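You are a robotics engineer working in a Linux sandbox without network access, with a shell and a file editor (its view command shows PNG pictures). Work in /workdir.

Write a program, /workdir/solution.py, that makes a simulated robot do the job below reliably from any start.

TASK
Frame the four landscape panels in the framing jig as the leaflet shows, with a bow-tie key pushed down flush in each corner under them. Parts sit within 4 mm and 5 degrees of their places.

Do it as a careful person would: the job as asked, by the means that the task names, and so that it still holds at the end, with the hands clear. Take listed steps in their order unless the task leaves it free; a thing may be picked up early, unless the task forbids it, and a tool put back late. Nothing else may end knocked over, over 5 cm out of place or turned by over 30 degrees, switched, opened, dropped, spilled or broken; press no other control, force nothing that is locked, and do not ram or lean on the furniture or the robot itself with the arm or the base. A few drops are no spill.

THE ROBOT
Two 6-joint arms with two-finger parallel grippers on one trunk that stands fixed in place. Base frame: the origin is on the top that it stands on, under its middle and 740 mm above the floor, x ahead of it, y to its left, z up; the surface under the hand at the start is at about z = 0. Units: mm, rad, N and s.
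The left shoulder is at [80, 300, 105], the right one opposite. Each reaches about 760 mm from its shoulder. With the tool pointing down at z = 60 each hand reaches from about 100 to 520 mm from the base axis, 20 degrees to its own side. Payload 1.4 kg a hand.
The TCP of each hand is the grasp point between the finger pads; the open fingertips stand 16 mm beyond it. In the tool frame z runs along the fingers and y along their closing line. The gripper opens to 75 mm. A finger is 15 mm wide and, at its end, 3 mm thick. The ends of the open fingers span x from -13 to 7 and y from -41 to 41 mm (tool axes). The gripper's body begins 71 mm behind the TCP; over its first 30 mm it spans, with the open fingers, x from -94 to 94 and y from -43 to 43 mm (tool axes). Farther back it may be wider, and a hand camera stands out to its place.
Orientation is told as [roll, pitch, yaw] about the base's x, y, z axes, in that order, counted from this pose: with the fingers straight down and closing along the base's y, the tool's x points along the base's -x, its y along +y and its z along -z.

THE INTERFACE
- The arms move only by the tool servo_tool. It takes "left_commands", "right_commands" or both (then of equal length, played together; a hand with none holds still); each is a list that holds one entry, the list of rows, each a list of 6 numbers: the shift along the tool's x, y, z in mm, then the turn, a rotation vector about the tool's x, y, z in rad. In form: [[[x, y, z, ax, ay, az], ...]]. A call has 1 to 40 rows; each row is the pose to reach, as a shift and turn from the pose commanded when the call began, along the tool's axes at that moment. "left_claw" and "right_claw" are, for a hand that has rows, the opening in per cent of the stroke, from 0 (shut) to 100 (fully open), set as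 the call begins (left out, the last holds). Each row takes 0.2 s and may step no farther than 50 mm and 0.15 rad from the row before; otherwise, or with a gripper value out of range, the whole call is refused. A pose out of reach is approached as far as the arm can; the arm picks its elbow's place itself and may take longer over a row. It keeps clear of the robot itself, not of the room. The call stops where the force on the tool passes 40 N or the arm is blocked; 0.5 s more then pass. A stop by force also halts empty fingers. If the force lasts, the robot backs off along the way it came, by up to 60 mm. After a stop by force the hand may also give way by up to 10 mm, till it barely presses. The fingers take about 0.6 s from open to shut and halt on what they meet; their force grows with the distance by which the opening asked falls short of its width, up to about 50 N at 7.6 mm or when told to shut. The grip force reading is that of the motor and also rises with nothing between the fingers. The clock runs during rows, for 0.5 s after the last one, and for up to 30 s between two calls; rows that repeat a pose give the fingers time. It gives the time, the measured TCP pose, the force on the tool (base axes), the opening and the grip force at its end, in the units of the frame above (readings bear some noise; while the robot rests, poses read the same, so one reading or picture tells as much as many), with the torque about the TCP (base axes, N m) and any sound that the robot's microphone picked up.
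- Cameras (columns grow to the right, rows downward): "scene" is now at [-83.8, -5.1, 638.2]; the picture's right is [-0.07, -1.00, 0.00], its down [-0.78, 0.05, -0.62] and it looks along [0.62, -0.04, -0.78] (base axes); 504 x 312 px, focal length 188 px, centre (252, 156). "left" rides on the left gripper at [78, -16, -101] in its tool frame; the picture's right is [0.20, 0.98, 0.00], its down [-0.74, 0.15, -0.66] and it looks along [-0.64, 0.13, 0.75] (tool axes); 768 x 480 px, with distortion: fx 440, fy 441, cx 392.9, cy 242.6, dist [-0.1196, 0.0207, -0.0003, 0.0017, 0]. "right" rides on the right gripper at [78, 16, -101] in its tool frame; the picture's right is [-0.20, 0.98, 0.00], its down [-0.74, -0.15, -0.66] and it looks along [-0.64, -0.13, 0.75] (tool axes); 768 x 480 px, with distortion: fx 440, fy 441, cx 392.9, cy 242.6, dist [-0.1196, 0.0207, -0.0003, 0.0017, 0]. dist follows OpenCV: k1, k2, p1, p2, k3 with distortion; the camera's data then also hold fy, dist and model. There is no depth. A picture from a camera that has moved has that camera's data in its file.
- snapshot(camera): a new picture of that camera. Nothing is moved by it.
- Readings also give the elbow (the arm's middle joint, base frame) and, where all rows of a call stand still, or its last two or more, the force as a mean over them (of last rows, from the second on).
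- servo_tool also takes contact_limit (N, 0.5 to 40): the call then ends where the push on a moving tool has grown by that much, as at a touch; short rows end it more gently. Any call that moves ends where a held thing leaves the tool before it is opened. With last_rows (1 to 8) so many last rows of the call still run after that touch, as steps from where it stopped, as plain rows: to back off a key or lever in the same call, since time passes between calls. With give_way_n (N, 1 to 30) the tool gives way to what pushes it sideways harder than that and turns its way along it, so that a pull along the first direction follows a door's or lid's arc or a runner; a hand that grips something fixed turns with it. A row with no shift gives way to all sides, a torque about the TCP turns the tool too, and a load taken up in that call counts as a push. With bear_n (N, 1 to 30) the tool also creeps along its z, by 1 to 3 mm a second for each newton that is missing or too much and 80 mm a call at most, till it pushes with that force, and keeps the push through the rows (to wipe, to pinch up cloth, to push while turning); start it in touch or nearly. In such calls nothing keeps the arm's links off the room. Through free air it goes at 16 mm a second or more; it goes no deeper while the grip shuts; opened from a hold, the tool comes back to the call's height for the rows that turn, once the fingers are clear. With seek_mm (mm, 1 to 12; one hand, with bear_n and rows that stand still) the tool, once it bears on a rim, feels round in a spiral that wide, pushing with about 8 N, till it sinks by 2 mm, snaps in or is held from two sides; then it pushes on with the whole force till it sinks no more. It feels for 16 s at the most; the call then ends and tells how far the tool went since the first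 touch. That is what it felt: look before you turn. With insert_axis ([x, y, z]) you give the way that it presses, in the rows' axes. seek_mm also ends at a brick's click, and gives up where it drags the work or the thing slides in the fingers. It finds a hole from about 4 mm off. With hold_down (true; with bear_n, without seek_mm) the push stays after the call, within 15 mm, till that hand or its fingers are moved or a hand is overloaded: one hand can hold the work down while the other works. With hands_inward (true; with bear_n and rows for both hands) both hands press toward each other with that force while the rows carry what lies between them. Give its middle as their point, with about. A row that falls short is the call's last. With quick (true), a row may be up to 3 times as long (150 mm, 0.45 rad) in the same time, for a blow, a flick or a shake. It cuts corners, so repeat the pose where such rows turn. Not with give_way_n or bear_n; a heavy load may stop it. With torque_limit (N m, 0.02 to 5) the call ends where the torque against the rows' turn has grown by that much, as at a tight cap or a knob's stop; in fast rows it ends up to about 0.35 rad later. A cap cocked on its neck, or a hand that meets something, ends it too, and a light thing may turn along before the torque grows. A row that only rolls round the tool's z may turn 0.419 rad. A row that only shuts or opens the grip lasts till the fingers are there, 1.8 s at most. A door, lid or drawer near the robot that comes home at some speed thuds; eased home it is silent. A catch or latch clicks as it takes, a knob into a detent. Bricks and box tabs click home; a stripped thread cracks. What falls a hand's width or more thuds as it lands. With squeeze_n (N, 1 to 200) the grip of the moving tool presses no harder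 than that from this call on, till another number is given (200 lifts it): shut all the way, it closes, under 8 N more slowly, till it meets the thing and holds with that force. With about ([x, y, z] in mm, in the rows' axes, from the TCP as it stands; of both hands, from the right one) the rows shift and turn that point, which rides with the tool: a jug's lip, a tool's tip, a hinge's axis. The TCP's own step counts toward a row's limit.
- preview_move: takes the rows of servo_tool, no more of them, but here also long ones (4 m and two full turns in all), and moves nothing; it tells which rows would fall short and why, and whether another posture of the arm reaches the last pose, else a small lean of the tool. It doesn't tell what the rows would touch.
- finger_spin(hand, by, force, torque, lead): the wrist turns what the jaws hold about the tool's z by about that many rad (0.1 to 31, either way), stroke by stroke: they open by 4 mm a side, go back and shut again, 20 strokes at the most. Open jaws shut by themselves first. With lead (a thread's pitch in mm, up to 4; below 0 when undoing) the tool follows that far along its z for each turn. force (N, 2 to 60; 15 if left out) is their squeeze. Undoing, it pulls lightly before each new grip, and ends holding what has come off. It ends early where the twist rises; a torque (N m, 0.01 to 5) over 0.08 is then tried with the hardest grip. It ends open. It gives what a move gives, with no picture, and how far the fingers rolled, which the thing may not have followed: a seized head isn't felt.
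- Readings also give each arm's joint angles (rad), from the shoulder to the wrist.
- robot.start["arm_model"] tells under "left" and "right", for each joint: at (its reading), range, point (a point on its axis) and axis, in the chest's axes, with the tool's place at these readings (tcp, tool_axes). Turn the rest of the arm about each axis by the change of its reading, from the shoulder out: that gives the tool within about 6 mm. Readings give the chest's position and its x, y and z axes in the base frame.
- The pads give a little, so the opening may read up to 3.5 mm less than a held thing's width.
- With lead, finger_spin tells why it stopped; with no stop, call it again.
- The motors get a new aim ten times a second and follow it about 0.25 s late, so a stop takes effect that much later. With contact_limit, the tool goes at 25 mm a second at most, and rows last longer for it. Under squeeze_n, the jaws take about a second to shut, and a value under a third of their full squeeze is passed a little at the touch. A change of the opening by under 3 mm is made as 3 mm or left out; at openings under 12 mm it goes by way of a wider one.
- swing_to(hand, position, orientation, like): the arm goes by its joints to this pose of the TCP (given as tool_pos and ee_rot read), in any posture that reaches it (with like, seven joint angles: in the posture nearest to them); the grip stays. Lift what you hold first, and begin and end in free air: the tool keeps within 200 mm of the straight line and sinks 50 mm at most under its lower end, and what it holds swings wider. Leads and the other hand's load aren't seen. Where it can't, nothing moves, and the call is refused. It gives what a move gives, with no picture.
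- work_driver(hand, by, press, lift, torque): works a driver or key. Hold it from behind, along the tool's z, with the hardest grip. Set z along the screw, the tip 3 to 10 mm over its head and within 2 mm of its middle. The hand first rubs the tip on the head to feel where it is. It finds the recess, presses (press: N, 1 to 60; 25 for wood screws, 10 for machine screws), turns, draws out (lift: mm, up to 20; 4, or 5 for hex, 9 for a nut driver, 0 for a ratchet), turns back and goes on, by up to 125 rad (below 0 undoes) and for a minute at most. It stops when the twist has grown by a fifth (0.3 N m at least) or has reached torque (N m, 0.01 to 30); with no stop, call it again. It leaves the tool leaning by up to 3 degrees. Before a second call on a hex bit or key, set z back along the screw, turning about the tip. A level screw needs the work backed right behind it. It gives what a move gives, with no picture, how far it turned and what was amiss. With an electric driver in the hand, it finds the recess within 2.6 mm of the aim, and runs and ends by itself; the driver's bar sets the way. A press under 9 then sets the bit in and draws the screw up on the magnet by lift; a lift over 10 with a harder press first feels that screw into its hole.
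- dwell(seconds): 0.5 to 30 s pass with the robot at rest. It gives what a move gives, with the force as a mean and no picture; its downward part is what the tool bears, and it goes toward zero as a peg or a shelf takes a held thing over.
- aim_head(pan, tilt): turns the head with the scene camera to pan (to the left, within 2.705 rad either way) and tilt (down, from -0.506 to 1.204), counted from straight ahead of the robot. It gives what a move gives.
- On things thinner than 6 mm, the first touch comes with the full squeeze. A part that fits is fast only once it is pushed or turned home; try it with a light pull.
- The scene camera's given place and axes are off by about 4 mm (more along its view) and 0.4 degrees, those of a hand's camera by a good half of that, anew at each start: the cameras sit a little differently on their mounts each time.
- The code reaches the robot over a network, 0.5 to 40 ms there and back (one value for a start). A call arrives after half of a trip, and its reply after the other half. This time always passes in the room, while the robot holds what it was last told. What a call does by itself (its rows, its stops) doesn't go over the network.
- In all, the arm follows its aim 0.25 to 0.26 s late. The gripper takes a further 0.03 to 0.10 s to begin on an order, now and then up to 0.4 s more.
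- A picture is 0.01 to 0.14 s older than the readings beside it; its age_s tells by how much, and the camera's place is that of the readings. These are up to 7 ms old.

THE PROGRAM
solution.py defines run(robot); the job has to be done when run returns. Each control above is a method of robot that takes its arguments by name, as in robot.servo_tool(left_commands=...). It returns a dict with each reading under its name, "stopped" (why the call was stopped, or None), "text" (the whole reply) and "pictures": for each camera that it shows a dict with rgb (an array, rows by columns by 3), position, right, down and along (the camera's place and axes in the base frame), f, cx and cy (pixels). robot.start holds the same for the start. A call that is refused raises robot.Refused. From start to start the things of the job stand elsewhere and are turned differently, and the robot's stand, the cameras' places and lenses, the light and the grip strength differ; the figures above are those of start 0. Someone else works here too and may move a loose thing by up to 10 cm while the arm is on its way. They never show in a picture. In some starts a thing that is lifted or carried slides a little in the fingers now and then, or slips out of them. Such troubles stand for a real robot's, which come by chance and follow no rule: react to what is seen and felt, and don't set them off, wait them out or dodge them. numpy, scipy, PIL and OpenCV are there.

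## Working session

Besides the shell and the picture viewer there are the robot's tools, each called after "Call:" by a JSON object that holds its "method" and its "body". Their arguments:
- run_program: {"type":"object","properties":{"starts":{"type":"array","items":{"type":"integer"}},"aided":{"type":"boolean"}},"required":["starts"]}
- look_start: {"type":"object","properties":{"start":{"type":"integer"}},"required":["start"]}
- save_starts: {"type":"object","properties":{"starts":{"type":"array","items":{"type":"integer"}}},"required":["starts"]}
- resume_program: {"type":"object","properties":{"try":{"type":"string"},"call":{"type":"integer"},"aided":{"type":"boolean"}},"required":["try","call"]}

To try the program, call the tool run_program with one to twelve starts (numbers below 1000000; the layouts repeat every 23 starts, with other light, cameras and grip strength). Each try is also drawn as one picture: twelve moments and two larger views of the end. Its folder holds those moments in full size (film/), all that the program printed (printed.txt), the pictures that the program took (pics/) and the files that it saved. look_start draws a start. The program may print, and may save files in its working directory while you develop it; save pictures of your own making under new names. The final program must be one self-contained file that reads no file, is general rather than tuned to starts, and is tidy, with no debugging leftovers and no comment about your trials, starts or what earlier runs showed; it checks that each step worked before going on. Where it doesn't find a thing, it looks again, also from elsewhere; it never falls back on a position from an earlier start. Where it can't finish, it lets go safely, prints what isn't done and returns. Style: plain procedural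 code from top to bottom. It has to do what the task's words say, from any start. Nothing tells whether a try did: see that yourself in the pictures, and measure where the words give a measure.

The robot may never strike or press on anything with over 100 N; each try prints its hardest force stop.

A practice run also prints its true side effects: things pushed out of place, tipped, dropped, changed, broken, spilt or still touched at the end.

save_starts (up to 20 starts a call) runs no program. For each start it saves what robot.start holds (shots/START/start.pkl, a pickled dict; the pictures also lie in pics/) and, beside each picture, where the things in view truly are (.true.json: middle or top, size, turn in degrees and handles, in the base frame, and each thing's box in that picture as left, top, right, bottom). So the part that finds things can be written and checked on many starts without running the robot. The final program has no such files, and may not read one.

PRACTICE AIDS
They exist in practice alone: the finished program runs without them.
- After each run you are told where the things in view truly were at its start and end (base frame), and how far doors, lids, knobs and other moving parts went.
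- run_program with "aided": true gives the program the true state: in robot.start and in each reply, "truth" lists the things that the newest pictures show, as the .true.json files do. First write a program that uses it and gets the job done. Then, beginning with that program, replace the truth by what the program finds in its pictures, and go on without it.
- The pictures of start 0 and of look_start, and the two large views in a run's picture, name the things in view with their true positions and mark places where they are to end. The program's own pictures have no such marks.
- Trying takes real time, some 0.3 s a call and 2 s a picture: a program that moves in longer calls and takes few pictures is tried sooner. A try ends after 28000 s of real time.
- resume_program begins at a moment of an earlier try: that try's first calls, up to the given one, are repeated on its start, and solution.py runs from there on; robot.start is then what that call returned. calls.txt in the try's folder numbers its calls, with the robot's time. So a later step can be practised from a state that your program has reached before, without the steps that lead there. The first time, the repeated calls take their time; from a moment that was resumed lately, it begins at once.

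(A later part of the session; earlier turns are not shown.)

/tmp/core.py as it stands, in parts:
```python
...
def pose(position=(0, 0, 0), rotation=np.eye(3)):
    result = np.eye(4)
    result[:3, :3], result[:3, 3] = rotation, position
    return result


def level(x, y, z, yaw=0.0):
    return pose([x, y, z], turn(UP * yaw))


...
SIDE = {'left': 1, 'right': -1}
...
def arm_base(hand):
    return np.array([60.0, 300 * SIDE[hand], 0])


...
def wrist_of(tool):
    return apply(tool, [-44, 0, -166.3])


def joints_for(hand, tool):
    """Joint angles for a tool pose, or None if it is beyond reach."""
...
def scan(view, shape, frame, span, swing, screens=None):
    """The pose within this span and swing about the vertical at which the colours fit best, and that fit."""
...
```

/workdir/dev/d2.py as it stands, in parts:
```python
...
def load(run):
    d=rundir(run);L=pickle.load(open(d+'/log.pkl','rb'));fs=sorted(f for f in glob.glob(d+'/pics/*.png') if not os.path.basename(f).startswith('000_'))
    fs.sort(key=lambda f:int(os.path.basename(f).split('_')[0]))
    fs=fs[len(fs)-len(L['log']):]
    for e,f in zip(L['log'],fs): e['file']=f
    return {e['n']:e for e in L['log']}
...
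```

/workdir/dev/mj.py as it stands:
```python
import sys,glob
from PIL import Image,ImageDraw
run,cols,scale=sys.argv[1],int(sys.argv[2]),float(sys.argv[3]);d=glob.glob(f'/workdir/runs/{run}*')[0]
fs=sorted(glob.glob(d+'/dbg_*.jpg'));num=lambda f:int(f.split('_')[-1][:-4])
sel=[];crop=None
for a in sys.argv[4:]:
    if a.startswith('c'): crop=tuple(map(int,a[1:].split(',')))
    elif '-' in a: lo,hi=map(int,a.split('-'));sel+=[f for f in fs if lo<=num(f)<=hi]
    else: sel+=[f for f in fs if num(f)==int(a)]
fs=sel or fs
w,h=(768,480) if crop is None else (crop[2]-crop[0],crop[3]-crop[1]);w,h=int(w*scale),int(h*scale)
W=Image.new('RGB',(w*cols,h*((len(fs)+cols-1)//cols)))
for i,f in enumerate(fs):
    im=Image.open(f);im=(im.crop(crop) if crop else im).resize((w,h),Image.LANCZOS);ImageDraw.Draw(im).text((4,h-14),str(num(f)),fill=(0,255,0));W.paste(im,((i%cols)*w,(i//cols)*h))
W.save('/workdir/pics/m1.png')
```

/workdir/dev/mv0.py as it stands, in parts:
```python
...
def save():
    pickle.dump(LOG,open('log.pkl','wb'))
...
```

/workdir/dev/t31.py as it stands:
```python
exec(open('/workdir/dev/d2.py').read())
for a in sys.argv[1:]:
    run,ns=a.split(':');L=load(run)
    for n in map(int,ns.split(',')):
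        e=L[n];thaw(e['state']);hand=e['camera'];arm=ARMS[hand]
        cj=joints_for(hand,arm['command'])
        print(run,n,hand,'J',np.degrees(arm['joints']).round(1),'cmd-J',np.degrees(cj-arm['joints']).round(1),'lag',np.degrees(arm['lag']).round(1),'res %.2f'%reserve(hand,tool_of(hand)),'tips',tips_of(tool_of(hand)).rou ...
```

```bash
cd /workdir; cat > dev/t33.py <<'EOF'
import pickle,re
exec(open('/tmp/core.py').read())
from scipy.optimize import least_squares
np.set_printoptions(precision=1,suppress=True,linewidth=200)
o=sum((pickle.load(open(f'runs/027_start{s}/scan.pkl','rb')) for s in (1,2,3)),[])
for h in SIDE:
    bad=np.array([np.degrees(joints_for(h,A)) for k,A,B,t in o if k==h and 'joint 6' in t]);ok=np.array([np.degrees(joints_for(h,A)) for k,A,B,t in o if k==h and 'joint 6' not in t])
    print(h,'bad j6',np.sort(bad[:,5])[::5],'ok range',ok[:,5].min(),ok[:,5].max());print(bad[np.argsort(bad[:,5])[:4]])
print([ (j['range']) for j in pickle.load(open('shots/1/start.pkl','rb'))['arm_model']['left']['joints']] if 0 else str(pickle.load(open('shots/1/start.pkl','rb'))['arm_model']['left'])[-700:])
D,free=pickle.load(open('/tmp/bound.pkl','rb'))
# mirror everything to the left arm, in the frame that turns with joint 1
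M=np.diag([1,-1,1,1.])
def local(h,P):
    w=wrist_of(P)-arm_base(h);Q=level(0,0,0,-np.arctan2(w[1],w[0]))@pose(-arm_base(h))@P
    return Q if h=='left' else M@Q@M
sel=[(h,P) for h,P,p in D if not p and P[0,3]>0 and np.hypot(*P[:2,3])>190]
Q=np.array([local(h,P) for h,P in sel]);print(len(Q))
F=np.array([local(h,P) for h,P in free])
def f(x,Q):
    S=x[:4*K].reshape(K,4);B=x[4*K:].reshape(-1,4)
    c=np.einsum('nij,kj->nki',Q[:,:3,:3],S[:,:3])+Q[:,None,:3,3]
    d=c[:,:,None]-B[None,None,:,:3];d[...,2]=np.maximum(d[...,2],0)
    return (np.linalg.norm(d,axis=3)-S[None,:,None,3]-B[None,None,:,3]).reshape(len(Q),-1).min(1)
for S,B in [([[0,0,0,20],[-60,0,-80,40],[70,-16,-100,30]],[[0,0,120,50]]),([[0,0,0,20],[-60,20,-80,30],[-60,-20,-80,30],[70,-16,-100,30]],[[0,0,80,50],[20,20,120,30]]),([[0,0,0,20],[-30,0,-40,25],[-60,20,-80,30],[-60,-20,-80,30],[70,-16,-100,30]],[[0,0,80,50],[20,20,120,30]])]:
    K=len(S);x0=np.r_[np.ravel(S),np.ravel(B)].astype(float)
    r=least_squares(lambda x:np.r_[f(x,Q),np.minimum(f(x,F),0),(x-x0)*.05],x0,loss='soft_l1',f_scale=3)
    print(r.x.reshape(-1,4).round().tolist(),np.percentile(f(r.x,Q),[0,1,5,25,50,75,95,99,100]))
EOF
python3 dev/t33.py
```

```text
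left bad j6 [ 46.8  57.9  66.9  73.3  81.   84.3  86.5  87.9  90.8  99.3 101.2] ok range -114.75628044606863 113.09781838733501
[[-120.5   29.6   98.    77.8   59.6   46.8]
 [-115.6   20.9   96.    79.7   67.2   52.6]
 [-112.4    6.1  105.4   64.3   95.6   53.2]
 [-116.7   21.6  107.7   62.3   71.9   56.6]]
right bad j6 [ 51.9  60.7  70.   74.6  77.7  80.9  84.3  88.   93.2  97.4  99.5 104.8 112.2] ok range -114.17154568864264 114.5004558520581
[[-111.7   25.8  106.1   62.2   71.3   51.9]
 [-110.7   22.   107.8   59.9   76.9   53. ]
 [-110.6   11.9  111.7   55.8   90.8   53.9]
 [-109.7   18.5  106.8   64.8   72.7   59.1]]
 0.0, 1.31336, 1.40255, 1.56294, 0.01082], 'range': [[-2.58309, 3.01942], [-1.53589, 2.05949], [0.0, 0.0], [0.03491, 3.05433], [-1.53589, 1.53589], [0.03491, 3.10669], [-2.05949, 2.05949]], 'point': [[60.0, 300.0, -40.9], [80.0, 299.8, 0.0], [80.0, 299.8, 0.0], [192.8, 298.9, 238.7], [444.7, 297.0, 252.8], [483.0, 296.7, 178.2], [442.9, 296.7, 143.6]], 'axis': [[0.0, 0.0, -1.0], [0.0078, 1.0, 0.0], [0.0, 0.0, 0.0], [0.0078, 1.0, 0.0], [0.0078, 1.0, 0.0], [0.9998, -0.0078, -0.0158], [0.0159, 0.0077, 0.9998]], 'slides': [False, False, False, False, False, False, False], 'tcp': [396.9, 295.6, 13.3], 'tool_axes': [[-0.9999, -0.0029, 0.0159], [-0.0031, 1.0, -0.0076], [-0.0159, -0.0077, -0.9998]]}
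1851
[[-20.0, -1.0, 35.0, 21.0], [-23.0, -1.0, -72.0, 39.0], [66.0, -17.0, -95.0, 16.0], [47.0, -1.0, 116.0, 36.0]] [-22.5 -12.9  -8.4  -3.7  -0.3   5.6  25.3  36.7  84.9]
[[-43.0, -1.0, -87.0, 9.0], [-21.0, 27.0, -105.0, 9.0], [-42.0, -1.0, -137.0, 8.0], [1.0, -7.0, -126.0, 17.0], [142.0, 2.0, 164.0, 1.0], [112.0, -1.0, 220.0, 1.0]] [-17.1 -10.3  -7.2  -2.8   0.    3.    9.   18.6  53.1]
[[-54.0, -78.0, -151.0, -4.0], [-130.0, -72.0, -176.0, 22.0], [7.0, -43.0, -118.0, -3.0], [-44.0, -0.0, -166.0, 65.0], [-22.0, -77.0, -151.0, -3.0], [183.0, -73.0, 262.0, 8.0], [123.0, -74.0, 324.0, 10.0]] [-7.5 -3.4 -1.4 -0.9 -0.3  0.9  3.7  6.2 19.5]
```

```bash
cd /workdir; cat > dev/t34.py <<'EOF'
import pickle,re
exec(open('/tmp/core.py').read())
from scipy.optimize import least_squares
np.set_printoptions(precision=1,suppress=True,linewidth=200)
D,free=pickle.load(open('/tmp/bound.pkl','rb'))
M=np.diag([1,-1,1,1.])
def local(h,P):
    w=wrist_of(P)-arm_base(h);Q=level(0,0,0,-np.arctan2(w[1],w[0]))@pose(-arm_base(h))@P
    return Q if h=='left' else M@Q@M
sel=[(h,P) for h,P,p in D if not p and P[0,3]>40 and np.hypot(*P[:2,3])>220]
Q=np.array([local(h,P) for h,P in sel]);J=np.array([joints_for(h,P) for h,P in sel]);print(len(Q))
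def seg(c,a,b):
    t=np.clip(((c-a)*(b-a)).sum(-1)/((b-a)**2).sum(-1),0,1);return np.linalg.norm(c-a-t[...,None]*(b-a),axis=-1)
sh=np.array([20,0,105.]);el=sh+264*np.c_[np.sin(J[:,1]),0*J[:,1],np.cos(J[:,1])]
def parts(x):
    S=x[3:].reshape(-1,4);c=np.einsum('nij,kj->nki',Q[:,:3,:3],S[:,:3])+Q[:,None,:3,3]
    d1=seg(c,np.array([0,0,-50.]),np.array([x[0],0,x[1]]))-S[:,3]
    d2=seg(c,sh,el[:,None])-S[:,3]+x[2]
    return np.c_[d1,d2]
rng=np.random.default_rng(0)
for S in [[[0,0,0,55],[-50,0,-85,90],[75,-16,-105,90]],[[0,0,0,55],[-60,0,-85,90],[75,-16,-105,90],[-44,0,-166,80]],[[0,0,0,55],[-60,0,-85,90],[75,-16,-105,90],[0,25,-85,70],[0,-25,-85,70]]]:
    best=None
    for k in range(4):
        x0=np.r_[10,110,10,np.ravel(S)].astype(float)
        r=least_squares(lambda x:np.r_[parts(x).min(1),(x-x0)*.15],x0+rng.normal(0,8,len(x0))*(k>0),loss='soft_l1',f_scale=2,max_nfev=60)
        if best is None or r.cost<best.cost: best=r
    r=best;p=parts(r.x)
    print(r.x[:3],r.x[3:].reshape(-1,4).round().tolist(),np.percentile(p.min(1),[0,1,5,25,50,75,95,99,100]),np.bincount(p.argmin(1)))
# the post
sel=[(h,P) for h,P,p in D if p];Q=np.array([P if h=='left' else M@P@M for h,P in sel])
def parts2(x):
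    S=x[4:].reshape(-1,4);c=np.einsum('nij,kj->nki',Q[:,:3,:3],S[:,:3])+Q[:,None,:3,3]
    return seg(c,np.array([x[0],0,x[1]]),np.array([x[2],0,x[3]]))-S[:,3]
x0=np.r_[0,0,-100,330,np.ravel([[0,0,0,55],[-60,0,-85,90],[75,-16,-105,90]])].astype(float)
r=least_squares(lambda x:np.r_[parts2(x).min(1),(x-x0)*.15],x0,loss='soft_l1',f_scale=2);p=parts2(r.x)
print(r.x[:4],r.x[4:].reshape(-1,4).round().tolist(),np.percentile(p.min(1),[0,1,5,25,50,75,95,99,100]),np.bincount(p.argmin(1)))
print(np.percentile(np.hypot(Q[:,0,3],Q[:,1,3]),[0,5,50,95,100]))
EOF
python3 dev/t34.py
```

```text
1693
[34.7 89.3 -8.6] [[-2.0, 19.0, 11.0, 48.0], [-18.0, -1.0, -57.0, 86.0], [79.0, -19.0, -135.0, 62.0]] [-20.8 -15.7  -8.1  -2.7  -0.1   3.1  23.8  34.8  47.7] [ 50 891   7  11 198 536]
[32.9 83.7 -5. ] [[-16.0, -0.0, -44.0, 86.0], [-48.0, -9.0, -286.0, 190.0], [80.0, -19.0, -136.0, 65.0], [-41.0, 42.0, -318.0, 176.0]] [-34.8 -17.3 -10.7  -2.8  -0.1   2.7  15.   26.9  45.2] [627   0   2   0 220 220 470 154]
[  2.1 132.3   3.9] [[3.0, 24.0, -5.0, 59.0], [-59.0, -1.0, -295.0, 212.0], [81.0, -19.0, -139.0, 74.0], [-6.0, 34.0, -60.0, 70.0], [-6.0, -20.0, -62.0, 82.0]] [-30.9 -15.2  -7.5  -2.2  -0.1   2.3  16.1  29.2  49.6] [  7   0  66  27  46  63 420 446 350 268]
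[   0.7   27.5 -138.5  323.4] [[-8.0, -6.0, -18.0, 84.0], [-55.0, -9.0, -84.0, 105.0], [109.0, -15.0, -97.0, 43.0]] [-24.1 -16.8 -11.2  -3.3  -0.1   3.7  28.6 140.6 216.6] [327 487 121]
[ 18.2  57.7  95.7 172.3 292.6]
```

```bash
cd /workdir; python3 dev/t31.py 025_start59:377,380,385 025_start54:159,161,166,174 025_start46:135,141,143; sed -n '380,385p' runs/025_start59/calls.txt; python3 dev/mj.py 025_start59 3 0.62 374 377 380 385 ; cp pics/m1.png pics/a.png;  python3 dev/mj.py 025_start54 3 0.62 154-166; python3 -c "
from PIL import Image
a,b=Image.open('/workdir/pics/a.png'),Image.open('/workdir/pics/m1.png');W=Image.new('RGB',(a.width,a.height+b.height));W.paste(a,(0,0));W.paste(b,(0,a.height));W.save('/workdir/pics/m1.png')"
```

```text
025_start59 377 right J [-47.3   8.5 104.4  44.5 107.3  31.5] cmd-J [-0.2 -0.6 -0.7  0.4 -0.1 -0.1] lag [-0.  -0.3 -0.  -0.   0.   0. ] res 0.69 tips [ 289.3 -596.7   76.6] w 23.0 err [-0.1 -0.   0.5 -1.1  0.6  1.2]
025_start59 380 right J [ 102.4  -14.5  134.2   54.6  117.8 -102.8] cmd-J [ 0.3 -0.4  0.5 -0.3  0.6 -0.5] lag [-0.  -0.3 -0.  -0.   0.   0. ] res 0.27 tips [134.2 -49.6  79.6] w 23.0 err [-0.1 -0.   0.5 -1.1  0.6  1.2]
025_start59 385 right J [ 102.4  -14.2  135.9   53.   117.8 -103.1] cmd-J [ -0.6  12.2  12.5 -20.9   0.1  -0. ] lag [-0.4  2.9  2.9 -2.9  0.1 -0.1] res 0.27 tips [134.8 -52.6  71.1] w 33.0 err [-0.1 -0.   0.5 -1.1  0.6  1.2]
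025_start54 159 left J [ 77.5  17.5  94.2  43.9  61.3 -49.1] cmd-J [-0.  -0.8 -1.   0.5 -0.3  0.1] lag [-0.  -0.4 -0.4 -0.4 -0.4 -0.1] res 0.61 tips [  98.1 -115.9   74.5] w 19.4 err [ 0.1 -0.2  0.8  1.9 -0.1 -3. ]
025_start54 161 right J [ 41.3  -9.6 118.9  59.9  90.3  19.6] cmd-J [33.8 -7.   7.8 -0.8  0.7  6.5] lag [-0.1 -0.3 -0.3 -0.5 -0.2 -0. ] res 0.45 tips [ 222.9 -143.7   81.2] w 50.0 err [ 0.9  0.7 -0.4  2.5  2.9  4.8]
025_start54 166 right J [ 39.3  -7.9 117.1  59.4  90.   18.7] cmd-J [34.3 -7.3  8.5 -1.5  1.6  5.6] lag [-0.1 -0.3 -0.3 -0.5 -0.2 -0. ] res 0.46 tips [ 236.2 -142.6   82.8] w 49.7 err [ 0.9  0.6 -0.4  2.4  2.9  4.8]
025_start54 174 right J [-145.7    4.9   90.8   79.3   87.3   -1.6] cmd-J [222.3 -29.1  40.7 -17.6   5.3  34.5] lag [-0.1 -0.3 -0.3 -0.5 -0.2 -0. ] res 0.06 tips [-151.9 -454.3  144.5] w 49.7 err [ 0.9  0.6 -0.4  2.4  2.9  4.9]
025_start46 135 right J [  6.8 -34.  134.   52.9  93.2   7.4] cmd-J [ 0.6 -0.6  0.3  0.2 -0.  -0.2] lag [-0.1 -0.2  0.  -0.2 -0.1 -0.2] res 0.60 tips [ 259.8 -280.7   91.6] w 9.5 err [-0.8  0.5 -0.3  1.2 -1.2 -2.1]
025_start46 141 right J [  8.5 -32.4 135.1  50.6  94.7   8.9] cmd-J [-0.7 -2.   3.2 -2.6 -0.7 -1. ] lag [-0.2 -1.1  0.9 -0.9 -0.2 -0.4] res 0.64 tips [ 264.3 -279.4   83.6] w 19.6 err [-0.8  0.5 -0.3  1.2 -1.2 -2. ]
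025_start46 143 right J [  6.2  -5.6 116.7  67.9  91.4   8.8] cmd-J [-0.8 -0.3  2.9 -3.1 -0.9 -1.3] lag [-0.2 -1.1  0.9 -0.9 -0.2 -0.4] res 0.33 tips [ 263.2 -275.9   79.4] w 50.5 err [-0.8  0.5 -0.3  1.2 -1.2 -2. ]
380 652.6 s snapshot
381 653.6 s servo_tool
382 654.3 s servo_tool
383 657.9 s servo_tool
384 659.2 s servo_tool
385 659.2 s snapshot
```

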